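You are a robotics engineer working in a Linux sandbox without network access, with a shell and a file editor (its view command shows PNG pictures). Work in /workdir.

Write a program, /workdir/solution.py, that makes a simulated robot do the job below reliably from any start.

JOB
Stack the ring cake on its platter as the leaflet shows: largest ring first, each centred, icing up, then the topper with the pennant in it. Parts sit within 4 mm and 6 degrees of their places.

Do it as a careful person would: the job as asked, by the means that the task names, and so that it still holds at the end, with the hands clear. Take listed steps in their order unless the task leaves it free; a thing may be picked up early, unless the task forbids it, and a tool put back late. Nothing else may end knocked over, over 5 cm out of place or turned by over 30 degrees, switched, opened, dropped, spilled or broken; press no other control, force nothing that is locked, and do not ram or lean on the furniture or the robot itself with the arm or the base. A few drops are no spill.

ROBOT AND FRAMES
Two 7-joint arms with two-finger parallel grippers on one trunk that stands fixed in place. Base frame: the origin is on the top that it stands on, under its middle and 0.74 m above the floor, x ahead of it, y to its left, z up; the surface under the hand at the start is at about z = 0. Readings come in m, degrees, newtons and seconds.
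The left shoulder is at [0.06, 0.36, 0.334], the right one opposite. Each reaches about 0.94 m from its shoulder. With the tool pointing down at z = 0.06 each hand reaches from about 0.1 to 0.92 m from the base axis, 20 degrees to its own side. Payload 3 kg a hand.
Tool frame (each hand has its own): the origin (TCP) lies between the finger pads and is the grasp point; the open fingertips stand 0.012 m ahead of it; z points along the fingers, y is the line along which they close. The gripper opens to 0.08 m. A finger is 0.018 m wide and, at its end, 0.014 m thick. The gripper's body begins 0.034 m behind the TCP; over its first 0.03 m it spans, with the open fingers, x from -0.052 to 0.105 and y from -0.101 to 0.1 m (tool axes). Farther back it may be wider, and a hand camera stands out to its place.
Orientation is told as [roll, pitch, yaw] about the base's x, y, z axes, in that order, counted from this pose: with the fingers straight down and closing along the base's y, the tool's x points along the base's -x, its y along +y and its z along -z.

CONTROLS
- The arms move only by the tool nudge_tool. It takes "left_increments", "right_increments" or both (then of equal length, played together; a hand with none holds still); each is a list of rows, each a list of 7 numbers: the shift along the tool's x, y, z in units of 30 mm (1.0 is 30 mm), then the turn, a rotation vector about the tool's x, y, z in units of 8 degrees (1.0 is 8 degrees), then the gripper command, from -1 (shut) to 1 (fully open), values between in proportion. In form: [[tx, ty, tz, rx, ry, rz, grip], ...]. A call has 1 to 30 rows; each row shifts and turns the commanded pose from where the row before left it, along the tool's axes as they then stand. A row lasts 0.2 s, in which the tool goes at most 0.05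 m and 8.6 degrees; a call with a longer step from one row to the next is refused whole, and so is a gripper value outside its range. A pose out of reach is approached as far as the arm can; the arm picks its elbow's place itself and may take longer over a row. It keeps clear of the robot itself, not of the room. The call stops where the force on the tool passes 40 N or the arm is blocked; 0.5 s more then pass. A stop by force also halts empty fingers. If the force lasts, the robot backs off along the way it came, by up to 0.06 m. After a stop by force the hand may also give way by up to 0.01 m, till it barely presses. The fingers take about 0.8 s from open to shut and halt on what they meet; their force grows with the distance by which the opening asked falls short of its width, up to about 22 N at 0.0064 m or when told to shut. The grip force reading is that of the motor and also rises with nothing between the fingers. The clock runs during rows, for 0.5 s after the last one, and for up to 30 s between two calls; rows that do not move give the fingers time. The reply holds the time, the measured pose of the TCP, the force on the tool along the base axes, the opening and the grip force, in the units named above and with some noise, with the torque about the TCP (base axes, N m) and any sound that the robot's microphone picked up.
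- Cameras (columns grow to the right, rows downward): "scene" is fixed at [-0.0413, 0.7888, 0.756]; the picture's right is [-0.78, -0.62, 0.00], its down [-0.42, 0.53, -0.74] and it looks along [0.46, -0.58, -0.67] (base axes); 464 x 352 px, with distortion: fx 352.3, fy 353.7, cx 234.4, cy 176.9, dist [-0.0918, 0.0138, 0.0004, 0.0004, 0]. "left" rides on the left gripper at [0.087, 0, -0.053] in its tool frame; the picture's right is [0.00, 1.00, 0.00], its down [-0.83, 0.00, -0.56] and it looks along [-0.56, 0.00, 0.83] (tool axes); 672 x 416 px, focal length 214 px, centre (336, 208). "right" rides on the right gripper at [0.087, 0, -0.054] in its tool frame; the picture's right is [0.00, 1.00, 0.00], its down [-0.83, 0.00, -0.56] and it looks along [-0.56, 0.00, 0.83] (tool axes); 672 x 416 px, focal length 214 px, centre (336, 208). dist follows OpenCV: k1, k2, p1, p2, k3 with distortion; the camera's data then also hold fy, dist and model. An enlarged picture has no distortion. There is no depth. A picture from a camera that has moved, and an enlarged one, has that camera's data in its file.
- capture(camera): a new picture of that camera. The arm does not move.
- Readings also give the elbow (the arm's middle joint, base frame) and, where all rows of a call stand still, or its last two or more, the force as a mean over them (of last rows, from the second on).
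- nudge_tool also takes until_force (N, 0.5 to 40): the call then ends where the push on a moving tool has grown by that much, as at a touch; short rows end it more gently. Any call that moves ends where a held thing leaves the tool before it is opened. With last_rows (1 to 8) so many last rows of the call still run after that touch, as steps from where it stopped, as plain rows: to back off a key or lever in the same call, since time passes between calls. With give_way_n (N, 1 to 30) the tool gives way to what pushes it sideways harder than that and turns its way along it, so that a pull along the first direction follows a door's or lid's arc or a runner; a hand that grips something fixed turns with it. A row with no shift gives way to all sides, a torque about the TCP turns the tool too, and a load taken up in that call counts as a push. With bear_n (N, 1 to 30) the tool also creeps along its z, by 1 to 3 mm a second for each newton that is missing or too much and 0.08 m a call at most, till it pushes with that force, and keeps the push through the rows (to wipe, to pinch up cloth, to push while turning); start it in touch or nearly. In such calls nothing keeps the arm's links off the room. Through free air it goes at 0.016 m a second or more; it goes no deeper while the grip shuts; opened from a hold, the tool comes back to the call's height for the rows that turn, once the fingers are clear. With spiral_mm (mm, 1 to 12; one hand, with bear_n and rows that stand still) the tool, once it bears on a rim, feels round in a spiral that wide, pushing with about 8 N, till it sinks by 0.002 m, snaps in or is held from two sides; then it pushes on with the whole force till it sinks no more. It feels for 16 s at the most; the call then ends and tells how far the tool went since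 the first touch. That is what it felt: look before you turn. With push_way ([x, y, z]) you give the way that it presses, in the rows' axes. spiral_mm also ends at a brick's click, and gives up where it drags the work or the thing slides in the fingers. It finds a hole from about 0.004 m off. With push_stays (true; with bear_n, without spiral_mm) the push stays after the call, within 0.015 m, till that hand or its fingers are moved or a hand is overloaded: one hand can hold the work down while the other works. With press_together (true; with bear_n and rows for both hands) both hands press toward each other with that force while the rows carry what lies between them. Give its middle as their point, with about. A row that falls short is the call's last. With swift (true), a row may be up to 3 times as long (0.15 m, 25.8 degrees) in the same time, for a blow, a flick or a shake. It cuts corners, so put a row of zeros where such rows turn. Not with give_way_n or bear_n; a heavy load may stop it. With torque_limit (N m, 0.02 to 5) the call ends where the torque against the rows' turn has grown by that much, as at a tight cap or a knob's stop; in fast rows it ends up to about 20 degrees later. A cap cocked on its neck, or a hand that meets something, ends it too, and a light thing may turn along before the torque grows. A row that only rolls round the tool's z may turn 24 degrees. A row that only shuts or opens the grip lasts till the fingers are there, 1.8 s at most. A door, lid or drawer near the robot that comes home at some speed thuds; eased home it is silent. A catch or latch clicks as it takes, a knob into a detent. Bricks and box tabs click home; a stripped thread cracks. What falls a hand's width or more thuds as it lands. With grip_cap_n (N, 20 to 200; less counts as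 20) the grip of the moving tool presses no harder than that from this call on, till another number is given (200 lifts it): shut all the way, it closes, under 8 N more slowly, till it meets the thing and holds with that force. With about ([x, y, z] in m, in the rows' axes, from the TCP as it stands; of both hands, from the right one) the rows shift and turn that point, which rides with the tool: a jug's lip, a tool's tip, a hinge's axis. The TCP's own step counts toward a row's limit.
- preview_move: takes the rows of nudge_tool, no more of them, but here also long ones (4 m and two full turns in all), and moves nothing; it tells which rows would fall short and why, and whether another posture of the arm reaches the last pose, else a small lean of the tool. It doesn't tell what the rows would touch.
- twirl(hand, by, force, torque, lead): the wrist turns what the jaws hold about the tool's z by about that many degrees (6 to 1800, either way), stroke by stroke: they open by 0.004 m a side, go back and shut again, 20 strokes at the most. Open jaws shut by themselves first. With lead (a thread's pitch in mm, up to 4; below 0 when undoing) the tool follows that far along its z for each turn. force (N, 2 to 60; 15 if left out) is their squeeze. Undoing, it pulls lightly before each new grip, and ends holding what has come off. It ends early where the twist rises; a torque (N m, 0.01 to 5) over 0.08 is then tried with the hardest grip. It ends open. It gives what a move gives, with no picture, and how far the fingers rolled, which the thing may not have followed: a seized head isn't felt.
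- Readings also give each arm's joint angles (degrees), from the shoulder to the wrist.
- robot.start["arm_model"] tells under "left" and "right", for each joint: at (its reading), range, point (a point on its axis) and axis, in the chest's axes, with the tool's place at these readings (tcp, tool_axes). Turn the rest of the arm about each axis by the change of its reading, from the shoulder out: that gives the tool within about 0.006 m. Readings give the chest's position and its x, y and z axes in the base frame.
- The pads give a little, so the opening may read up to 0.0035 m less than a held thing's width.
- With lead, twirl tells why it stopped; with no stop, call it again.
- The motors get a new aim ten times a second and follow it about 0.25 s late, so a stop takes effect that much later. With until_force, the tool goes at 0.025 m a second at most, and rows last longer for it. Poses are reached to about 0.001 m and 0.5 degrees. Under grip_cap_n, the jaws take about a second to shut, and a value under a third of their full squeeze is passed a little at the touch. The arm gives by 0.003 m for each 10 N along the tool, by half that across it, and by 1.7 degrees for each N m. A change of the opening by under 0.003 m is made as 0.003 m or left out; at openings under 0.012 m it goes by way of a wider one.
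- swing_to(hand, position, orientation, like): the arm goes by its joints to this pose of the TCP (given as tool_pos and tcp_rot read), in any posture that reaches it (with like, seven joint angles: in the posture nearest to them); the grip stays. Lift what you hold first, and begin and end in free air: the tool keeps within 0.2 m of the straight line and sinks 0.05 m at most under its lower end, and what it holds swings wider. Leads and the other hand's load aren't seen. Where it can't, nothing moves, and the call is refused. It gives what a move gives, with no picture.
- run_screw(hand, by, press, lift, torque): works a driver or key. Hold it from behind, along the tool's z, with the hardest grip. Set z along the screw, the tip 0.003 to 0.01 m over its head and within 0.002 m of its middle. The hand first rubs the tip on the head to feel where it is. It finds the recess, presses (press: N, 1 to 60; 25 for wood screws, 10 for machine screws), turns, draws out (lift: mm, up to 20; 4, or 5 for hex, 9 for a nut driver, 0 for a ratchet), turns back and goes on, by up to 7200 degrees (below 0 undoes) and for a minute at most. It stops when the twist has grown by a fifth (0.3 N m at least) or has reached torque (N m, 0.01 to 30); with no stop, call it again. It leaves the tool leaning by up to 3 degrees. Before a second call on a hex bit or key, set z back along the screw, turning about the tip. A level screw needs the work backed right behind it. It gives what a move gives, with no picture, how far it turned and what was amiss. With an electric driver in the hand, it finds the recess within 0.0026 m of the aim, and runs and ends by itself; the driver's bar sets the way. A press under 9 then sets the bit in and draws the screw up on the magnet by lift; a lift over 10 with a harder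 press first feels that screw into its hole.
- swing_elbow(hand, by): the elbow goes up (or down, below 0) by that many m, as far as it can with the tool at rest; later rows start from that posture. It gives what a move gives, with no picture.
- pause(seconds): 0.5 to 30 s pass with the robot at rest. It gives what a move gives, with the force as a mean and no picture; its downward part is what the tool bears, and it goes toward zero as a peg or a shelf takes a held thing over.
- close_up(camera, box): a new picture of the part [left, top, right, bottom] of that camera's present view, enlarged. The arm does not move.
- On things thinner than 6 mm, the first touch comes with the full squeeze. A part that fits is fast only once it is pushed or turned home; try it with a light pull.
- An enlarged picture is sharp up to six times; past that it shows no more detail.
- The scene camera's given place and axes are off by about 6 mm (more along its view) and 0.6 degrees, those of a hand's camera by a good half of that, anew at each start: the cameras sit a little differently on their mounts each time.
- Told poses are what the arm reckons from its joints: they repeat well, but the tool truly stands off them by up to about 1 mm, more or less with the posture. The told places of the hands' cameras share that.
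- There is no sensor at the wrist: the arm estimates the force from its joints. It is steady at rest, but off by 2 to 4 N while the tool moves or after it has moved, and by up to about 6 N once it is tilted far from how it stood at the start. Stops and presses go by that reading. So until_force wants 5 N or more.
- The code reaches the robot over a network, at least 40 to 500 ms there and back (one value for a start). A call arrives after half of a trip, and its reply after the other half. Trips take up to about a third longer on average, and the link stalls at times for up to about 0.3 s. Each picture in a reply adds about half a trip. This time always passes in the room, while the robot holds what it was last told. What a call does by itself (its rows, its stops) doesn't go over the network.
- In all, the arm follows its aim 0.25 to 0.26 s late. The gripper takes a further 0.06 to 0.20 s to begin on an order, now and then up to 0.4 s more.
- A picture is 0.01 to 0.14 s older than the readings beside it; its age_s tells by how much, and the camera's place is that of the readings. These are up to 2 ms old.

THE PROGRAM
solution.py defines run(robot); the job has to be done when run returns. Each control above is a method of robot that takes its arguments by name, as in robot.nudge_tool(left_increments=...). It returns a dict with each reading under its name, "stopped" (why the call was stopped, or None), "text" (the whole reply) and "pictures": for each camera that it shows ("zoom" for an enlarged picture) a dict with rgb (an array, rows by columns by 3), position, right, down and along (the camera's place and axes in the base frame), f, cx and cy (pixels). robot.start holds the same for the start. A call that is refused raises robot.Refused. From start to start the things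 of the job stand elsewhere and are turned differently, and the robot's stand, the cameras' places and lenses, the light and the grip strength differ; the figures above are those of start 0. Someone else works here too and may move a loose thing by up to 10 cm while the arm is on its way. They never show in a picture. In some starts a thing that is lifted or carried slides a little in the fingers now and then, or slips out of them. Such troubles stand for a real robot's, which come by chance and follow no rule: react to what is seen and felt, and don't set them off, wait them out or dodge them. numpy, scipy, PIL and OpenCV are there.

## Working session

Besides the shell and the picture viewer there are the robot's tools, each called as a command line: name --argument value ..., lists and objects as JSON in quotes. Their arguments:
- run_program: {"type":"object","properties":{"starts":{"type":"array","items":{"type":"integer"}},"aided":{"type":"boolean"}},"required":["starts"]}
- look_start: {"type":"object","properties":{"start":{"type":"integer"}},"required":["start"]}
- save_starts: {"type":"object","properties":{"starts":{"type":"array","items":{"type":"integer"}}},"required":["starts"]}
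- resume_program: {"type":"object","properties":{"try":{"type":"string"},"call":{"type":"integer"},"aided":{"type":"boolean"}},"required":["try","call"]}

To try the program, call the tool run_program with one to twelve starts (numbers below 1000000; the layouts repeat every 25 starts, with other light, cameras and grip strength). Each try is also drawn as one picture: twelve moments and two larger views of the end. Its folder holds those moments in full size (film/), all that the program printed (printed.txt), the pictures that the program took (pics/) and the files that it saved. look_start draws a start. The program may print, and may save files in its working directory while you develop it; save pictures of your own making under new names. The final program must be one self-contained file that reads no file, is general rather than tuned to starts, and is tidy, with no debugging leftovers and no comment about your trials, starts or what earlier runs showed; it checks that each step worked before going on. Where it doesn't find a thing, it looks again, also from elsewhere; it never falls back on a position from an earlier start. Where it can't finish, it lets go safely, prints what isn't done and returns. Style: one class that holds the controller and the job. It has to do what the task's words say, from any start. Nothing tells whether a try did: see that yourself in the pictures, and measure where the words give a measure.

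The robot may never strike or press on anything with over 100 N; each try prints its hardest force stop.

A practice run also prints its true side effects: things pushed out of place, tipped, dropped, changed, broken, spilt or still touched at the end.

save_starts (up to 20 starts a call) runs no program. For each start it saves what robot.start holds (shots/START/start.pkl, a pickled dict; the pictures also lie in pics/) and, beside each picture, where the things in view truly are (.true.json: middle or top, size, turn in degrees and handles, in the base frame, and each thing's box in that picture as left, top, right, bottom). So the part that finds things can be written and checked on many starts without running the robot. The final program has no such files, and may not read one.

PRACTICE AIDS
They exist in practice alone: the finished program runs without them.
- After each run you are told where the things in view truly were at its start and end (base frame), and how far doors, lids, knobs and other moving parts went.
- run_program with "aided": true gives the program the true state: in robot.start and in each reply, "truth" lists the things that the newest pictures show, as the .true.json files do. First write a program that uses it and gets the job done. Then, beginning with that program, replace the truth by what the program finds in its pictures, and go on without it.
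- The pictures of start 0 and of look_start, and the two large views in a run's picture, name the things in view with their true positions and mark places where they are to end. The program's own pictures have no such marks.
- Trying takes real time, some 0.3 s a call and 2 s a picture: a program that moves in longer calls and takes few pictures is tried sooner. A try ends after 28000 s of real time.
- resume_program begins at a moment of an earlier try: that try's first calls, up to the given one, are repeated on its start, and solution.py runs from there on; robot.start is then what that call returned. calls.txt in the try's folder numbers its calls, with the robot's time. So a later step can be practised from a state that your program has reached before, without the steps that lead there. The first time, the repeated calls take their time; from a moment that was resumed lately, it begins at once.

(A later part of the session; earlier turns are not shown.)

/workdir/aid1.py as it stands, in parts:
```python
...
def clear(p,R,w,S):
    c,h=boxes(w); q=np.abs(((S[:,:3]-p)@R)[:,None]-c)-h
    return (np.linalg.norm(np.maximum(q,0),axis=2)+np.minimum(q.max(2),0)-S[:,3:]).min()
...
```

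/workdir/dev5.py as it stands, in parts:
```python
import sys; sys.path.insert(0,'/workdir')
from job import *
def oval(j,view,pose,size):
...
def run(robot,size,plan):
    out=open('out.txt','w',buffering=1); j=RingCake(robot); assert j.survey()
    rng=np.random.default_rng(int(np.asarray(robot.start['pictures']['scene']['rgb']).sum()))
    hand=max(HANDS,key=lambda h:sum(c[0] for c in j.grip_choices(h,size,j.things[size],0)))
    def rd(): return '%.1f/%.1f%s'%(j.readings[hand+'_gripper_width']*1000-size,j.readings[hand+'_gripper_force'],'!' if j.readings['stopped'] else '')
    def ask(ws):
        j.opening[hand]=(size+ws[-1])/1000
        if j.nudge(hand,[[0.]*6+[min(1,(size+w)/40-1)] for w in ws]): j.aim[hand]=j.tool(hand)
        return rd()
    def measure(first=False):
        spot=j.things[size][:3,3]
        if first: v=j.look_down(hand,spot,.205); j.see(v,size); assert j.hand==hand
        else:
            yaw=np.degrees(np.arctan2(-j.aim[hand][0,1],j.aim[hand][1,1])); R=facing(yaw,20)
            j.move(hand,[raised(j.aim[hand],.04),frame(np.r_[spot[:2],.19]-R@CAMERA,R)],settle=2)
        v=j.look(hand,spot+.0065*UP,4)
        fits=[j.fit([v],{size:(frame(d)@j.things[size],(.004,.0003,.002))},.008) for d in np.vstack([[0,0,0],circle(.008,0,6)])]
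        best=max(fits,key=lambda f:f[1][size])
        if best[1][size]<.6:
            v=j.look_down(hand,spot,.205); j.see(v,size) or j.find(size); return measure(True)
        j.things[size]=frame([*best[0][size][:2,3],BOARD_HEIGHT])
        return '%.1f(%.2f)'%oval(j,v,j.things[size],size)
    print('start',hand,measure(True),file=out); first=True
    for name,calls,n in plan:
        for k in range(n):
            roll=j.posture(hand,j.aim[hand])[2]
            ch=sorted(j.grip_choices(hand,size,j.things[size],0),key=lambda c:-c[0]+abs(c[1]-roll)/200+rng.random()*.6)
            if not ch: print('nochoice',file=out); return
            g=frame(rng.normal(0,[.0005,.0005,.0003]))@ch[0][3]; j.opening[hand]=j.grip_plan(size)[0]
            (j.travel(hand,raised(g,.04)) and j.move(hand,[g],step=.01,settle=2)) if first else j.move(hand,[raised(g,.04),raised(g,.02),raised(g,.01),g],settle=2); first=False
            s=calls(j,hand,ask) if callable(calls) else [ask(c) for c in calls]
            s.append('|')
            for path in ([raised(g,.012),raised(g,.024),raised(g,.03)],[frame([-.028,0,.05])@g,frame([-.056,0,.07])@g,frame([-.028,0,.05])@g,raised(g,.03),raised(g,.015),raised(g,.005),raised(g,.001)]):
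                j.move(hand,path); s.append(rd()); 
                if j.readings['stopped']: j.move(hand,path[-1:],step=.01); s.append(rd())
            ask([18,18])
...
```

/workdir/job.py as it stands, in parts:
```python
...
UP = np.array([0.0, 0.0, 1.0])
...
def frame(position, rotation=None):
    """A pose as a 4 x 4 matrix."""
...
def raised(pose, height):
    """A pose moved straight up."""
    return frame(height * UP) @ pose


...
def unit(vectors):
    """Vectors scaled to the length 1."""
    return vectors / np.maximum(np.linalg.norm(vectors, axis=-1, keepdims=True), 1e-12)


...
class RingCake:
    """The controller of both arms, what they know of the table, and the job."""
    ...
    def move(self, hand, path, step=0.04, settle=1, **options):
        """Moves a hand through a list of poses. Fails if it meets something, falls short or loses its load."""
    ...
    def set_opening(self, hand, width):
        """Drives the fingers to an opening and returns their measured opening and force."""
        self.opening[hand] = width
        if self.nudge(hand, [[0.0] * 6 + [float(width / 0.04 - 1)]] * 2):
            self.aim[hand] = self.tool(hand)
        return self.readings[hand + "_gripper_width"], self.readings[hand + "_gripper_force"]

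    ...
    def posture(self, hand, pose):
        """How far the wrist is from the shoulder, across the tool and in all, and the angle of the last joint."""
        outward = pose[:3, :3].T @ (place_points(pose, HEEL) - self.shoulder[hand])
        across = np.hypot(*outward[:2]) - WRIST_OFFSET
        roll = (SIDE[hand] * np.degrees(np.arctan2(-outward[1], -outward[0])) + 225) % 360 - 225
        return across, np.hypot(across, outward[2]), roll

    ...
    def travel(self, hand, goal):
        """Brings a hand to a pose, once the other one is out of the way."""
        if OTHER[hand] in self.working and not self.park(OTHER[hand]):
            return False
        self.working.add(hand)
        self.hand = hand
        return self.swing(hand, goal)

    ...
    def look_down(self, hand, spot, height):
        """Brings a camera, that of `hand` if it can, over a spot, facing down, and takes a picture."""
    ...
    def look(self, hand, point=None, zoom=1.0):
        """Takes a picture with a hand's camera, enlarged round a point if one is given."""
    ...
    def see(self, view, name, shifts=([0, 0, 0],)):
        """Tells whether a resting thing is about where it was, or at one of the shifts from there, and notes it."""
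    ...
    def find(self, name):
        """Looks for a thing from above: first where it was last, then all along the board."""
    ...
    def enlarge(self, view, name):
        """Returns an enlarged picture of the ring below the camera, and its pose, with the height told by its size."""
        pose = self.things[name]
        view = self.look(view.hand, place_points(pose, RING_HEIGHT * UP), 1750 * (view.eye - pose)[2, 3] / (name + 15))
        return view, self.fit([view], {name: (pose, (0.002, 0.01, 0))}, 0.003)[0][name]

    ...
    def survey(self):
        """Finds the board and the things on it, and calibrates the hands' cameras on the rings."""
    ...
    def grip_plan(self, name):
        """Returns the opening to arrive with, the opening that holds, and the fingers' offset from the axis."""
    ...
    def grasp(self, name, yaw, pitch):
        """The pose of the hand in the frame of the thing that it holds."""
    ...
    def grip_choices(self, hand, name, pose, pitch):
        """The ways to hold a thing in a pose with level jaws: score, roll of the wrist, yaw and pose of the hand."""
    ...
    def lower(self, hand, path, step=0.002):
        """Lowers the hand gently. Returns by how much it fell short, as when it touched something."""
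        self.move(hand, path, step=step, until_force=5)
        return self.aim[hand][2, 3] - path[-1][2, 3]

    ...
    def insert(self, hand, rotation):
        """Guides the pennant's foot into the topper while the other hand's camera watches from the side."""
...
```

```bash
cd /workdir && cat > dev6.py <<'EOF'
import sys; sys.path.insert(0,'/workdir')
from job import *
from dev5 import oval
def run(robot,plan):
    out=open('out.txt','w',buffering=1); j=RingCake(robot); assert j.survey()
    rng=np.random.default_rng(int(np.asarray(robot.start['pictures']['scene']['rgb']).sum()))
    for size,variants in plan:
        hand='right' if j.things[size][1,3]<.1 else 'left'; s=[]
        def rd(): s.append('%.1f/%.1f%s'%(j.readings[hand+'_gripper_width']*1000-size,j.readings[hand+'_gripper_force'],'!' if j.readings['stopped'] else ''))
        def pinch(depths):
            d=size/1000
            for depth in depths:
                j.set_opening(hand,d+.0005); rd(); asked,calm=d-depth/1000,0; hold=asked
                for _ in range(5):
                    width,force=j.set_opening(hand,asked); rd()
                    pressing=abs(width-hold)<.0022 and force>.6 and not j.readings['stopped']
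                    calm=calm+1 if pressing and abs(width-asked)<.0008 else 0
                    if calm==2: return True
                    if pressing: asked=min(width,d-.0022)
                s.append('//')
            return False
        def measure():
            v=j.look_down(hand,j.things[size][:3,3],.205)
            if not j.see(v,size): j.find(size); v=j.look_down(hand,j.things[size][:3,3],.205); j.see(v,size)
            v,p=j.enlarge(v,size); return '%.1f(%.2f)'%oval(j,v,j.things[size],size)
        ch=None
        for name,depths,n in variants:
            for k in range(n):
                s.clear(); j.opening[hand]=j.grip_plan(size)[0]
                roll=j.posture(hand,j.aim[hand])[2]; first=ch is None
                ch=sorted(j.grip_choices(hand,size,j.things[size],0),key=lambda c:-c[0]+abs(c[1]-roll)/150+rng.random()*.4)
                if not ch: print('nochoice',file=out); break
                grip=j.grasp(size,ch[0][2],0)
                ok=j.travel(hand,raised(ch[0][3],.05)) if first else j.move(hand,[raised(ch[0][3],.05)],settle=2)
                if not ok or not j.see(j.look(hand),size): print('unseen',size,file=out); j.find(size); ch=None; continue
                g=j.things[size]@grip; j.move(hand,[raised(g,.012)],settle=0)
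                if j.lower(hand,[g],.003)>.002: print('short',file=out); j.move(hand,[raised(g,.04)]); continue
                ok=pinch(depths); s.append('|' if ok else 'GAVEUP')
                if ok:
                    back=-.03*unit((g[:3,3]-j.shoulder[hand])*[1,1,0])
                    for path,step in (([raised(g,.03)],.012),([frame(back+.06*UP)@g,frame(2*back+.1*UP)@g,frame(back+.06*UP)@g,raised(g,.02)],.04)):
                        j.move(hand,path,step=step); rd()
                    j.lower(hand,[raised(g,.003)],.003); rd()
                j.set_opening(hand,j.grip_plan(size)[0]); j.move(hand,[raised(g,.04)],settle=0)
                print(size,name,ch[0][2],*s,file=out)
        print(size,'OVAL',measure(),file=out)
EOF
cat > solution.py <<'EOF'
import sys; sys.path.insert(0,"/workdir")
import dev6
def run(robot):
    dev6.run(robot,[(50,[('N',(2.7,3.8,5),6)]),(60,[('N',(2.7,3.8,5),3),('P',(3.3,4.4),3)]),(70,[('N',(2.7,3.8,5),3),('P',(3.8,5),3)])])
EOF
```

```text
(no output)
```

run_program --starts '[261,263,267,268,272,278,262,256,254,248,266,275]' --aided true

```text
start 261: the program ran to its end; ended at 357 s after 256 calls; force stops 0; side effects: none; picture: runs/082_start261/film.png
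truly, at the start (base frame, m): almond cake ring middle [0.44, -0.255, 0.012], turned -90.0 degrees; almond cake ring middle [0.445, -0.075, 0.012], turned -90.0 degrees; almond cake ring middle [0.45, 0.445, 0.012], turned -90.0 degrees; almond cake ring middle [0.285, 0.005, 0.012], turned -90.0 degrees; almond cake ring middle [0.31, 0.385, 0.012], turned -90.0 degrees; almond cake ring middle [0.295, -0.14, 0.012], turned -90.0 degrees; almond cake ring middle [0.29, -0.275, 0.012], turned -90.0 degrees; almond cake ring middle [0.47, 0.07, 0.012], turned -90.0 degrees; almond cake ring middle [0.465, 0.31, 0.012], turned -90.0 degrees; almond cake ring middle [0.33, 0.498, 0.012], turned -90.0 degrees; almond cake ring middle [0.44, -0.255, 0.012], turned -90.0 degrees; striped cake topper middle [0.485, 0.225, 0.029], turned -90.0 degrees; cake pennant middle [0.485, 0.14, 0.046], turned -90.0 degrees; ring cake leaflet middle [0.63, 0.095, 0.133], turned -90.0 degrees; pastry board middle [0.36, 0.095, 0.013], turned -90.0 degrees; cake platter middle [0.3, 0.2, 0.015], turned -90.0 degrees
truly, at the end (base frame, m): almond cake ring middle [0.44, -0.255, 0.012], turned -90.0 degrees; almond cake ring middle [0.445, -0.075, 0.012], turned -90.0 degrees; almond cake ring middle [0.45, 0.445, 0.012], turned -90.0 degrees; almond cake ring middle [0.285, 0.005, 0.012], turned -90.0 degrees; almond cake ring middle [0.31, 0.385, 0.012], turned -90.0 degrees; almond cake ring middle [0.295, -0.14, 0.012], turned -90.0 degrees; almond cake ring middle [0.29, -0.275, 0.012], turned -90.0 degrees; almond cake ring middle [0.47, 0.07, 0.012], turned -90.0 degrees; almond cake ring middle [0.466, 0.31, 0.012], turned -91.0 degrees; almond cake ring middle [0.33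, 0.499, 0.012], turned -88.0 degrees; almond cake ring middle [0.442, -0.254, 0.012], turned -94.0 degrees; striped cake topper middle [0.485, 0.225, 0.029], turned -90.0 degrees; cake pennant middle [0.485, 0.139, 0.046], turned -90.0 degrees; cake platter middle [0.3, 0.2, 0.015], turned -90.0 degrees; pastry board middle [0.36, 0.095, 0.013], turned -90.0 degrees; ring cake leaflet middle [0.63, 0.095, 0.133], turned -90.0 degrees

start 263: the program ran to its end; ended at 414 s after 294 calls; force stops 0; side effects: none; picture: runs/082_start263/film.png
truly, at the start (base frame, m): almond cake ring middle [0.44, -0.205, 0.012], turned -90.0 degrees; almond cake ring middle [0.445, -0.025, 0.012], turned -90.0 degrees; almond cake ring middle [0.45, 0.495, 0.012], turned -90.0 degrees; almond cake ring middle [0.285, 0.055, 0.012], turned -90.0 degrees; almond cake ring middle [0.31, 0.435, 0.012], turned -90.0 degrees; almond cake ring middle [0.295, -0.09, 0.012], turned -90.0 degrees; almond cake ring middle [0.29, -0.225, 0.012], turned -90.0 degrees; almond cake ring middle [0.47, 0.12, 0.012], turned -90.0 degrees; almond cake ring middle [0.465, 0.36, 0.012], turned -90.0 degrees; almond cake ring middle [0.324, 0.582, 0.012], turned -152.0 degrees; almond cake ring middle [0.44, -0.205, 0.012], turned -90.0 degrees; striped cake topper middle [0.485, 0.275, 0.029], turned -90.0 degrees; cake pennant middle [0.485, 0.19, 0.046], turned -90.0 degrees; ring cake leaflet middle [0.63, 0.145, 0.133], turned -90.0 degrees; pastry board middle [0.36, 0.145, 0.013], turned -90.0 degrees; cake platter middle [0.3, 0.25, 0.015], turned -90.0 degrees
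truly, at the end (base frame, m): almond cake ring middle [0.44, -0.205, 0.012], turned -90.0 degrees; almond cake ring middle [0.445, -0.025, 0.012], turned -90.0 degrees; almond cake ring middle [0.45, 0.495, 0.012], turned -90.0 degrees; almond cake ring middle [0.285, 0.055, 0.012], turned -90.0 degrees; almond cake ring middle [0.31, 0.435, 0.012], turned -90.0 degrees; almond cake ring middle [0.295, -0.09, 0.012], turned -90.0 degrees; almond cake ring middle [0.29, -0.225, 0.012], turned -90.0 degrees; almond cake ring middle [0.47, 0.12, 0.012], turned -90.0 degrees; almond cake ring middle [0.464, 0.361, 0.012], turned -93.0 degrees; almond cake ring middle [0.325, 0.583, 0.012], turned -165.0 degrees; almond cake ring middle [0.441, -0.206, 0.012], turned -94.0 degrees; striped cake topper middle [0.485, 0.275, 0.029], turned -90.0 degrees; cake pennant middle [0.485, 0.189, 0.046], turned -90.0 degrees; cake platter middle [0.3, 0.25, 0.015], turned -90.0 degrees; pastry board middle [0.36, 0.145, 0.013], turned -90.0 degrees; ring cake leaflet middle [0.63, 0.145, 0.133], turned -90.0 degrees

start 267: the program ran to its end; ended at 498 s after 303 calls; force stops 0; side effects: none; picture: runs/082_start267/film.png
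truly, at the start (base frame, m): almond cake ring middle [0.44, -0.255, 0.012], turned -90.0 degrees; almond cake ring middle [0.445, -0.075, 0.012], turned -90.0 degrees; almond cake ring middle [0.45, 0.445, 0.012], turned -90.0 degrees; almond cake ring middle [0.285, 0.005, 0.012], turned -90.0 degrees; almond cake ring middle [0.31, 0.385, 0.012], turned -90.0 degrees; almond cake ring middle [0.295, -0.14, 0.012], turned -90.0 degrees; almond cake ring middle [0.273, -0.285, 0.012], turned -170.0 degrees; almond cake ring middle [0.47, 0.07, 0.012], turned -90.0 degrees; almond cake ring middle [0.465, 0.31, 0.012], turned -90.0 degrees; almond cake ring middle [0.33, 0.498, 0.012], turned -90.0 degrees; almond cake ring middle [0.44, -0.255, 0.012], turned -90.0 degrees; striped cake topper middle [0.485, 0.225, 0.029], turned -90.0 degrees; cake pennant middle [0.485, 0.14, 0.046], turned -90.0 degrees; ring cake leaflet middle [0.63, 0.095, 0.133], turned -90.0 degrees; cake platter middle [0.3, 0.2, 0.015], turned -90.0 degrees; pastry board middle [0.36, 0.095, 0.013], turned -90.0 degrees
truly, at the end (base frame, m): almond cake ring middle [0.44, -0.255, 0.012], turned -90.0 degrees; almond cake ring middle [0.445, -0.075, 0.012], turned -90.0 degrees; almond cake ring middle [0.45, 0.445, 0.012], turned -90.0 degrees; almond cake ring middle [0.285, 0.005, 0.012], turned -90.0 degrees; almond cake ring middle [0.31, 0.385, 0.012], turned -90.0 degrees; almond cake ring middle [0.295, -0.14, 0.012], turned -90.0 degrees; almond cake ring middle [0.273, -0.285, 0.012], turned -170.0 degrees; almond cake ring middle [0.47, 0.07, 0.012], turned -90.0 degrees; almond cake ring middle [0.47, 0.314, 0.012], turned -95.0 degrees; almond cake ring middle [0.336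, 0.499, 0.012], turned -89.0 degrees; almond cake ring middle [0.442, -0.256, 0.012], turned -92.0 degrees; striped cake topper middle [0.485, 0.225, 0.029], turned -90.0 degrees; cake pennant middle [0.485, 0.139, 0.046], turned -90.0 degrees; cake platter middle [0.3, 0.2, 0.015], turned -90.0 degrees; ring cake leaflet middle [0.63, 0.095, 0.133], turned -90.0 degrees; pastry board middle [0.36, 0.095, 0.013], turned -90.0 degrees

start 268: the program ran to its end; ended at 439 s after 268 calls; force stops 0; side effects: none; picture: runs/082_start268/film.png
truly, at the start (base frame, m): almond cake ring middle [0.44, -0.205, 0.012], turned -90.0 degrees; almond cake ring middle [0.445, -0.025, 0.012], turned -90.0 degrees; almond cake ring middle [0.45, 0.495, 0.012], turned -90.0 degrees; almond cake ring middle [0.285, 0.055, 0.012], turned -90.0 degrees; almond cake ring middle [0.31, 0.435, 0.012], turned -90.0 degrees; almond cake ring middle [0.295, -0.09, 0.012], turned -90.0 degrees; almond cake ring middle [0.29, -0.225, 0.012], turned -90.0 degrees; almond cake ring middle [0.47, 0.12, 0.012], turned -90.0 degrees; almond cake ring middle [0.465, 0.36, 0.012], turned -90.0 degrees; almond cake ring middle [0.33, 0.548, 0.012], turned -90.0 degrees; almond cake ring middle [0.44, -0.205, 0.012], turned -90.0 degrees; striped cake topper middle [0.485, 0.275, 0.029], turned -90.0 degrees; cake pennant middle [0.485, 0.19, 0.046], turned -90.0 degrees; ring cake leaflet middle [0.63, 0.145, 0.133], turned -90.0 degrees; cake platter middle [0.3, 0.25, 0.015], turned -90.0 degrees; pastry board middle [0.36, 0.145, 0.013], turned -90.0 degrees
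truly, at the end (base frame, m): almond cake ring middle [0.44, -0.205, 0.012], turned -90.0 degrees; almond cake ring middle [0.445, -0.025, 0.012], turned -90.0 degrees; almond cake ring middle [0.45, 0.495, 0.012], turned -90.0 degrees; almond cake ring middle [0.285, 0.055, 0.012], turned -90.0 degrees; almond cake ring middle [0.29, 0.486, 0.012], turned -91.0 degrees; almond cake ring middle [0.295, -0.09, 0.012], turned -90.0 degrees; almond cake ring middle [0.29, -0.225, 0.012], turned -90.0 degrees; almond cake ring middle [0.47, 0.12, 0.012], turned -90.0 degrees; almond cake ring middle [0.466, 0.359, 0.012], turned -87.0 degrees; almond cake ring middle [0.44, -0.201, 0.012], turned -87.0 degrees; striped cake topper middle [0.485, 0.275, 0.029], turned -90.0 degrees; cake pennant middle [0.485, 0.189, 0.046], turned -90.0 degrees; cake platter middle [0.3, 0.25, 0.015], turned -90.0 degrees; pastry board middle [0.36, 0.145, 0.013], turned -90.0 degrees; ring cake leaflet middle [0.63, 0.145, 0.133], turned -90.0 degrees

start 272: the program ran to its end; ended at 406 s after 291 calls; force stops 0; side effects: none; picture: runs/082_start272/film.png
truly, at the start (base frame, m): almond cake ring middle [0.44, -0.205, 0.012], turned -90.0 degrees; almond cake ring middle [0.445, -0.025, 0.012], turned -90.0 degrees; almond cake ring middle [0.45, 0.495, 0.012], turned -90.0 degrees; almond cake ring middle [0.285, 0.055, 0.012], turned -90.0 degrees; almond cake ring middle [0.31, 0.435, 0.012], turned -90.0 degrees; almond cake ring middle [0.295, -0.09, 0.012], turned -90.0 degrees; almond cake ring middle [0.29, -0.225, 0.012], turned -90.0 degrees; almond cake ring middle [0.47, 0.12, 0.012], turned -90.0 degrees; almond cake ring middle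 [0.465, 0.36, 0.012], turned -90.0 degrees; almond cake ring middle [0.33, 0.548, 0.012], turned -90.0 degrees; almond cake ring middle [0.44, -0.205, 0.012], turned -90.0 degrees; striped cake topper middle [0.485, 0.275, 0.029], turned -90.0 degrees; cake pennant middle [0.485, 0.19, 0.046], turned -90.0 degrees; cake platter middle [0.3, 0.25, 0.015], turned -90.0 degrees; ring cake leaflet middle [0.63, 0.145, 0.133], turned -90.0 degrees; pastry board middle [0.36, 0.145, 0.013], turned -90.0 degrees
truly, at the end (base frame, m): almond cake ring middle [0.44, -0.205, 0.012], turned -90.0 degrees; almond cake ring middle [0.445, -0.025, 0.012], turned -90.0 degrees; almond cake ring middle [0.45, 0.495, 0.012], turned -90.0 degrees; almond cake ring middle [0.285, 0.055, 0.012], turned -90.0 degrees; almond cake ring middle [0.31, 0.435, 0.012], turned -90.0 degrees; almond cake ring middle [0.295, -0.09, 0.012], turned -90.0 degrees; almond cake ring middle [0.29, -0.225, 0.012], turned -90.0 degrees; almond cake ring middle [0.47, 0.12, 0.012], turned -90.0 degrees; almond cake ring middle [0.465, 0.358, 0.012], turned -89.0 degrees; almond cake ring middle [0.33, 0.548, 0.012], turned -90.0 degrees; almond cake ring middle [0.442, -0.201, 0.012], turned -87.0 degrees; striped cake topper middle [0.485, 0.275, 0.029], turned -90.0 degrees; cake pennant middle [0.485, 0.189, 0.046], turned -90.0 degrees; cake platter middle [0.3, 0.25, 0.015], turned -90.0 degrees; pastry board middle [0.36, 0.145, 0.013], turned -90.0 degrees; ring cake leaflet middle [0.63, 0.145, 0.133], turned -90.0 degrees

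start 278: the program ran to its end; ended at 545 s after 312 calls; force stops 0; side effects: none; picture: runs/082_start278/film.png
truly, at the start (base frame, m): almond cake ring middle [0.44, -0.255, 0.012], turned -90.0 degrees; almond cake ring middle [0.445, -0.075, 0.012], turned -90.0 degrees; almond cake ring middle [0.45, 0.445, 0.012], turned -90.0 degrees; almond cake ring middle [0.285, 0.005, 0.012], turned -90.0 degrees; almond cake ring middle [0.31, 0.385, 0.012], turned -90.0 degrees; almond cake ring middle [0.295, -0.14, 0.012], turned -90.0 degrees; almond cake ring middle [0.273, -0.269, 0.012], turned -35.0 degrees; almond cake ring middle [0.47, 0.07, 0.012], turned -90.0 degrees; almond cake ring middle [0.465, 0.31, 0.012], turned -90.0 degrees; almond cake ring middle [0.33, 0.498, 0.012], turned -90.0 degrees; almond cake ring middle [0.44, -0.255, 0.012], turned -90.0 degrees; striped cake topper middle [0.485, 0.225, 0.029], turned -90.0 degrees; cake pennant middle [0.485, 0.14, 0.046], turned -90.0 degrees; ring cake leaflet middle [0.63, 0.095, 0.133], turned -90.0 degrees; cake platter middle [0.3, 0.2, 0.015], turned -90.0 degrees; pastry board middle [0.36, 0.095, 0.013], turned -90.0 degrees
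truly, at the end (base frame, m): almond cake ring middle [0.44, -0.255, 0.012], turned -90.0 degrees; almond cake ring middle [0.445, -0.075, 0.012], turned -90.0 degrees; almond cake ring middle [0.45, 0.445, 0.012], turned -90.0 degrees; almond cake ring middle [0.285, 0.005, 0.012], turned -90.0 degrees; almond cake ring middle [0.31, 0.385, 0.012], turned -90.0 degrees; almond cake ring middle [0.295, -0.14, 0.012], turned -90.0 degrees; almond cake ring middle [0.273, -0.269, 0.012], turned -35.0 degrees; almond cake ring middle [0.47, 0.07, 0.012], turned -90.0 degrees; almond cake ring middle [0.465, 0.311, 0.012], turned -95.0 degrees; almond cake ring middle [0.329, 0.498, 0.012], turned -83.0 degrees; almond cake ring middle [0.437, -0.255, 0.012], turned -88.0 degrees; striped cake topper middle [0.485, 0.225, 0.029], turned -90.0 degrees; cake pennant middle [0.485, 0.139, 0.046], turned -90.0 degrees; cake platter middle [0.3, 0.2, 0.015], turned -90.0 degrees; ring cake leaflet middle [0.63, 0.095, 0.133], turned -90.0 degrees; pastry board middle [0.36, 0.095, 0.013], turned -90.0 degrees

start 262: the program ran to its end; ended at 408 s after 291 calls; force stops 0; side effects: none; picture: runs/082_start262/film.png
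truly, at the start (base frame, m): almond cake ring middle [0.44, -0.205, 0.012], turned -90.0 degrees; almond cake ring middle [0.445, -0.025, 0.012], turned -90.0 degrees; almond cake ring middle [0.45, 0.495, 0.012], turned -90.0 degrees; almond cake ring middle [0.285, 0.055, 0.012], turned -90.0 degrees; almond cake ring middle [0.31, 0.435, 0.012], turned -90.0 degrees; almond cake ring middle [0.295, -0.09, 0.012], turned -90.0 degrees; almond cake ring middle [0.29, -0.225, 0.012], turned -90.0 degrees; almond cake ring middle [0.47, 0.12, 0.012], turned -90.0 degrees; almond cake ring middle [0.465, 0.36, 0.012], turned -90.0 degrees; almond cake ring middle [0.311, 0.574, 0.012], turned 35.0 degrees; almond cake ring middle [0.44, -0.205, 0.012], turned -90.0 degrees; striped cake topper middle [0.485, 0.275, 0.029], turned -90.0 degrees; cake pennant middle [0.485, 0.19, 0.046], turned -90.0 degrees; ring cake leaflet middle [0.63, 0.145, 0.133], turned -90.0 degrees; cake platter middle [0.3, 0.25, 0.015], turned -90.0 degrees; pastry board middle [0.36, 0.145, 0.013], turned -90.0 degrees
truly, at the end (base frame, m): almond cake ring middle [0.44, -0.205, 0.012], turned -90.0 degrees; almond cake ring middle [0.445, -0.025, 0.012], turned -90.0 degrees; almond cake ring middle [0.45, 0.495, 0.012], turned -90.0 degrees; almond cake ring middle [0.285, 0.055, 0.012], turned -90.0 degrees; almond cake ring middle [0.31, 0.435, 0.012], turned -90.0 degrees; almond cake ring middle [0.29, -0.225, 0.012], turned -90.0 degrees; almond cake ring middle [0.47, 0.12, 0.012], turned -90.0 degrees; almond cake ring middle [0.467, 0.363, 0.012], turned -91.0 degrees; almond cake ring middle [0.312, 0.574, 0.012], turned 34.0 degrees; almond cake ring middle [0.444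, -0.211, 0.012], turned -95.0 degrees; striped cake topper middle [0.485, 0.275, 0.029], turned -90.0 degrees; cake pennant middle [0.485, 0.189, 0.046], turned -90.0 degrees; cake platter middle [0.3, 0.25, 0.015], turned -90.0 degrees; pastry board middle [0.36, 0.145, 0.013], turned -90.0 degrees; ring cake leaflet middle [0.63, 0.145, 0.133], turned -90.0 degrees

start 256: the program ran to its end; ended at 439 s after 311 calls; force stops 0; side effects: none; picture: runs/082_start256/film.png
truly, at the start (base frame, m): almond cake ring middle [0.44, -0.205, 0.012], turned -90.0 degrees; almond cake ring middle [0.445, -0.025, 0.012], turned -90.0 degrees; almond cake ring middle [0.45, 0.495, 0.012], turned -90.0 degrees; almond cake ring middle [0.285, 0.055, 0.012], turned -90.0 degrees; almond cake ring middle [0.31, 0.435, 0.012], turned -90.0 degrees; almond cake ring middle [0.295, -0.09, 0.012], turned -90.0 degrees; almond cake ring middle [0.29, -0.225, 0.012], turned -90.0 degrees; almond cake ring middle [0.47, 0.12, 0.012], turned -90.0 degrees; almond cake ring middle [0.465, 0.36, 0.012], turned -90.0 degrees; almond cake ring middle [0.33, 0.548, 0.012], turned -90.0 degrees; almond cake ring middle [0.44, -0.205, 0.012], turned -90.0 degrees; striped cake topper middle [0.485, 0.275, 0.029], turned -90.0 degrees; cake pennant middle [0.485, 0.19, 0.046], turned -90.0 degrees; ring cake leaflet middle [0.635, 0.153, 0.133], turned -90.0 degrees; cake platter middle [0.3, 0.25, 0.015], turned -90.0 degrees; pastry board middle [0.36, 0.145, 0.013], turned -90.0 degrees
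truly, at the end (base frame, m): almond cake ring middle [0.44, -0.205, 0.012], turned -90.0 degrees; almond cake ring middle [0.445, -0.025, 0.012], turned -90.0 degrees; almond cake ring middle [0.45, 0.495, 0.012], turned -90.0 degrees; almond cake ring middle [0.285, 0.055, 0.012], turned -90.0 degrees; almond cake ring middle [0.31, 0.435, 0.012], turned -90.0 degrees; almond cake ring middle [0.295, -0.09, 0.012], turned -90.0 degrees; almond cake ring middle [0.29, -0.225, 0.012], turned -90.0 degrees; almond cake ring middle [0.47, 0.12, 0.012], turned -90.0 degrees; almond cake ring middle [0.465, 0.361, 0.012], turned -85.0 degrees; almond cake ring middle [0.329, 0.546, 0.012], turned -95.0 degrees; almond cake ring middle [0.437, -0.204, 0.012], turned -95.0 degrees; striped cake topper middle [0.485, 0.275, 0.029], turned -90.0 degrees; cake pennant middle [0.485, 0.189, 0.046], turned -90.0 degrees; cake platter middle [0.3, 0.25, 0.015], turned -90.0 degrees; pastry board middle [0.36, 0.145, 0.013], turned -90.0 degrees; ring cake leaflet middle [0.635, 0.153, 0.133], turned -90.0 degrees

start 254: the program ran to its end; ended at 527 s after 300 calls; force stops 0; side effects: none; picture: runs/082_start254/film.png
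truly, at the start (base frame, m): almond cake ring middle [0.44, -0.255, 0.012], turned -90.0 degrees; almond cake ring middle [0.445, -0.075, 0.012], turned -90.0 degrees; almond cake ring middle [0.506, 0.445, 0.012], turned 73.0 degrees; almond cake ring middle [0.285, 0.005, 0.012], turned -90.0 degrees; almond cake ring middle [0.31, 0.385, 0.012], turned -90.0 degrees; almond cake ring middle [0.295, -0.14, 0.012], turned -90.0 degrees; almond cake ring middle [0.293, -0.257, 0.012], turned -88.0 degrees; almond cake ring middle [0.47, 0.07, 0.012], turned -90.0 degrees; almond cake ring middle [0.465, 0.31, 0.012], turned -90.0 degrees; almond cake ring middle [0.33, 0.498, 0.012], turned -90.0 degrees; almond cake ring middle [0.44, -0.255, 0.012], turned -90.0 degrees; striped cake topper middle [0.485, 0.225, 0.029], turned -90.0 degrees; cake pennant middle [0.485, 0.14, 0.046], turned -90.0 degrees; ring cake leaflet middle [0.63, 0.095, 0.133], turned -90.0 degrees; yellow t-shirt middle [0.356, -0.425, 0.045], its own corners (two of the hem, then the upper outer ends) [[0.354, -0.488, 0.007], [0.351, -0.436, 0.006], [0.452, -0.369, 0.006], [0.273, -0.474, 0.006]], the middle of its top edge [0.38, -0.372, 0.021], 16% lying open; pastry board middle [0.36, 0.095, 0.013], turned -90.0 degrees
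truly, at the end (base frame, m): almond cake ring middle [0.44, -0.255, 0.012], turned -90.0 degrees; almond cake ring middle [0.445, -0.075, 0.012], turned -90.0 degrees; almond cake ring middle [0.506, 0.445, 0.012], turned 73.0 degrees; almond cake ring middle [0.285, 0.005, 0.012], turned -90.0 degrees; almond cake ring middle [0.31, 0.385, 0.012], turned -90.0 degrees; almond cake ring middle [0.295, -0.14, 0.012], turned -90.0 degrees; almond cake ring middle [0.293, -0.257, 0.012], turned -88.0 degrees; almond cake ring middle [0.47, 0.07, 0.012], turned -90.0 degrees; almond cake ring middle [0.466, 0.312, 0.012], turned -92.0 degrees; almond cake ring middle [0.33, 0.499, 0.012], turned -86.0 degrees; almond cake ring middle [0.442, -0.253, 0.012], turned -90.0 degrees; striped cake topper middle [0.485, 0.225, 0.029], turned -90.0 degrees; cake pennant middle [0.484, 0.139, 0.046], turned -90.0 degrees; cake platter middle [0.3, 0.2, 0.015], turned -90.0 degrees; pastry board middle [0.36, 0.095, 0.013], turned -90.0 degrees; ring cake leaflet middle [0.63, 0.095, 0.133], turned -90.0 degrees

start 248: the program ran to its end; ended at 390 s after 297 calls; force stops 0; side effects: none; picture: runs/082_start248/film.png
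truly, at the start (base frame, m): almond cake ring middle [0.44, -0.205, 0.012], turned -90.0 degrees; almond cake ring middle [0.445, -0.025, 0.012], turned -90.0 degrees; almond cake ring middle [0.45, 0.495, 0.012], turned -90.0 degrees; almond cake ring middle [0.285, 0.055, 0.012], turned -90.0 degrees; almond cake ring middle [0.31, 0.435, 0.012], turned -90.0 degrees; almond cake ring middle [0.295, -0.09, 0.012], turned -90.0 degrees; almond cake ring middle [0.29, -0.225, 0.012], turned -90.0 degrees; almond cake ring middle [0.47, 0.12, 0.012], turned -90.0 degrees; almond cake ring middle [0.465, 0.36, 0.012], turned -90.0 degrees; almond cake ring middle [0.33, 0.548, 0.012], turned -90.0 degrees; almond cake ring middle [0.44, -0.205, 0.012], turned -90.0 degrees; striped cake topper middle [0.485, 0.275, 0.029], turned -90.0 degrees; cake pennant middle [0.485, 0.19, 0.046], turned -90.0 degrees; ring cake leaflet middle [0.63, 0.145, 0.133], turned -90.0 degrees; cake platter middle [0.3, 0.25, 0.015], turned -90.0 degrees; pastry board middle [0.36, 0.145, 0.013], turned -90.0 degrees
truly, at the end (base frame, m): almond cake ring middle [0.44, -0.205, 0.012], turned -90.0 degrees; almond cake ring middle [0.445, -0.025, 0.012], turned -90.0 degrees; almond cake ring middle [0.45, 0.495, 0.012], turned -90.0 degrees; almond cake ring middle [0.285, 0.055, 0.012], turned -90.0 degrees; almond cake ring middle [0.31, 0.435, 0.012], turned -90.0 degrees; almond cake ring middle [0.295, -0.09, 0.012], turned -90.0 degrees; almond cake ring middle [0.29, -0.225, 0.012], turned -90.0 degrees; almond cake ring middle [0.47, 0.12, 0.012], turned -90.0 degrees; almond cake ring middle [0.443, 0.361, 0.012], turned -95.0 degrees; almond cake ring middle [0.33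, 0.547, 0.012], turned -89.0 degrees; almond cake ring middle [0.441, -0.208, 0.012], turned -95.0 degrees; striped cake topper middle [0.485, 0.275, 0.029], turned -90.0 degrees; cake pennant middle [0.485, 0.189, 0.046], turned -90.0 degrees; ring cake leaflet middle [0.63, 0.145, 0.133], turned -90.0 degrees; cake platter middle [0.3, 0.25, 0.015], turned -90.0 degrees; pastry board middle [0.36, 0.145, 0.013], turned -90.0 degrees

start 266: the program ran to its end; ended at 365 s after 230 calls; force stops 0; side effects: none; picture: runs/082_start266/film.png
truly, at the start (base frame, m): almond cake ring middle [0.44, -0.255, 0.012], turned -90.0 degrees; almond cake ring middle [0.445, -0.075, 0.012], turned -90.0 degrees; almond cake ring middle [0.45, 0.445, 0.012], turned -90.0 degrees; almond cake ring middle [0.285, 0.005, 0.012], turned -90.0 degrees; almond cake ring middle [0.31, 0.385, 0.012], turned -90.0 degrees; almond cake ring middle [0.295, -0.14, 0.012], turned -90.0 degrees; almond cake ring middle [0.29, -0.275, 0.012], turned -90.0 degrees; almond cake ring middle [0.47, 0.07, 0.012], turned -90.0 degrees; almond cake ring middle [0.449, 0.314, 0.012], turned -73.0 degrees; almond cake ring middle [0.33, 0.498, 0.012], turned -90.0 degrees; almond cake ring middle [0.44, -0.255, 0.012], turned -90.0 degrees; striped cake topper middle [0.485, 0.225, 0.029], turned -90.0 degrees; cake pennant middle [0.485, 0.14, 0.046], turned -90.0 degrees; ring cake leaflet middle [0.63, 0.095, 0.133], turned -90.0 degrees; cake platter middle [0.3, 0.2, 0.015], turned -90.0 degrees; pastry board middle [0.36, 0.095, 0.013], turned -90.0 degrees
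truly, at the end (base frame, m): almond cake ring middle [0.44, -0.255, 0.012], turned -90.0 degrees; almond cake ring middle [0.445, -0.075, 0.012], turned -90.0 degrees; almond cake ring middle [0.45, 0.445, 0.012], turned -90.0 degrees; almond cake ring middle [0.285, 0.005, 0.012], turned -90.0 degrees; almond cake ring middle [0.31, 0.385, 0.012], turned -90.0 degrees; almond cake ring middle [0.295, -0.14, 0.012], turned -90.0 degrees; almond cake ring middle [0.29, -0.275, 0.012], turned -90.0 degrees; almond cake ring middle [0.47, 0.07, 0.012], turned -90.0 degrees; almond cake ring middle [0.397, 0.327, 0.012], turned -69.0 degrees; almond cake ring middle [0.313, 0.489, 0.012], turned -85.0 degrees; almond cake ring middle [0.439, -0.256, 0.012], turned -85.0 degrees; striped cake topper middle [0.485, 0.225, 0.029], turned -90.0 degrees; cake pennant middle [0.485, 0.139, 0.046], turned -90.0 degrees; cake platter middle [0.3, 0.2, 0.015], turned -90.0 degrees; pastry board middle [0.36, 0.095, 0.013], turned -90.0 degrees; ring cake leaflet middle [0.63, 0.095, 0.133], turned -90.0 degrees

start 275: the program ran to its end; ended at 396 s after 305 calls; force stops 0; side effects: none; picture: runs/082_start275/film.png
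truly, at the start (base frame, m): almond cake ring middle [0.44, -0.205, 0.012], turned -90.0 degrees; almond cake ring middle [0.445, -0.025, 0.012], turned -90.0 degrees; almond cake ring middle [0.45, 0.495, 0.012], turned -90.0 degrees; almond cake ring middle [0.285, 0.055, 0.012], turned -90.0 degrees; almond cake ring middle [0.31, 0.435, 0.012], turned -90.0 degrees; almond cake ring middle [0.295, -0.09, 0.012], turned -90.0 degrees; almond cake ring middle [0.306, -0.211, 0.012], turned 1.0 degrees; almond cake ring middle [0.47, 0.12, 0.012], turned -90.0 degrees; almond cake ring middle [0.465, 0.36, 0.012], turned -90.0 degrees; almond cake ring middle [0.33, 0.548, 0.012], turned -90.0 degrees; almond cake ring middle [0.44, -0.205, 0.012], turned -90.0 degrees; striped cake topper middle [0.485, 0.275, 0.029], turned -90.0 degrees; cake pennant middle [0.485, 0.19, 0.046], turned -90.0 degrees; ring cake leaflet middle [0.63, 0.145, 0.133], turned -90.0 degrees; cake platter middle [0.3, 0.25, 0.015], turned -90.0 degrees; pastry board middle [0.36, 0.145, 0.013], turned -90.0 degrees
truly, at the end (base frame, m): almond cake ring middle [0.44, -0.205, 0.012], turned -90.0 degrees; almond cake ring middle [0.445, -0.025, 0.012], turned -90.0 degrees; almond cake ring middle [0.45, 0.495, 0.012], turned -90.0 degrees; almond cake ring middle [0.285, 0.055, 0.012], turned -90.0 degrees; almond cake ring middle [0.31, 0.435, 0.012], turned -90.0 degrees; almond cake ring middle [0.295, -0.09, 0.012], turned -90.0 degrees; almond cake ring middle [0.306, -0.211, 0.012], turned 1.0 degrees; almond cake ring middle [0.47, 0.12, 0.012], turned -90.0 degrees; almond cake ring middle [0.468, 0.365, 0.012], turned -87.0 degrees; almond cake ring middle [0.331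, 0.548, 0.012], turned -87.0 degrees; almond cake ring middle [0.441, -0.21, 0.012], turned -86.0 degrees; striped cake topper middle [0.485, 0.275, 0.029], turned -90.0 degrees; cake pennant middle [0.485, 0.189, 0.046], turned -90.0 degrees; cake platter middle [0.3, 0.25, 0.015], turned -90.0 degrees; pastry board middle [0.36, 0.145, 0.013], turned -90.0 degrees; ring cake leaflet middle [0.63, 0.145, 0.133], turned -90.0 degrees
```

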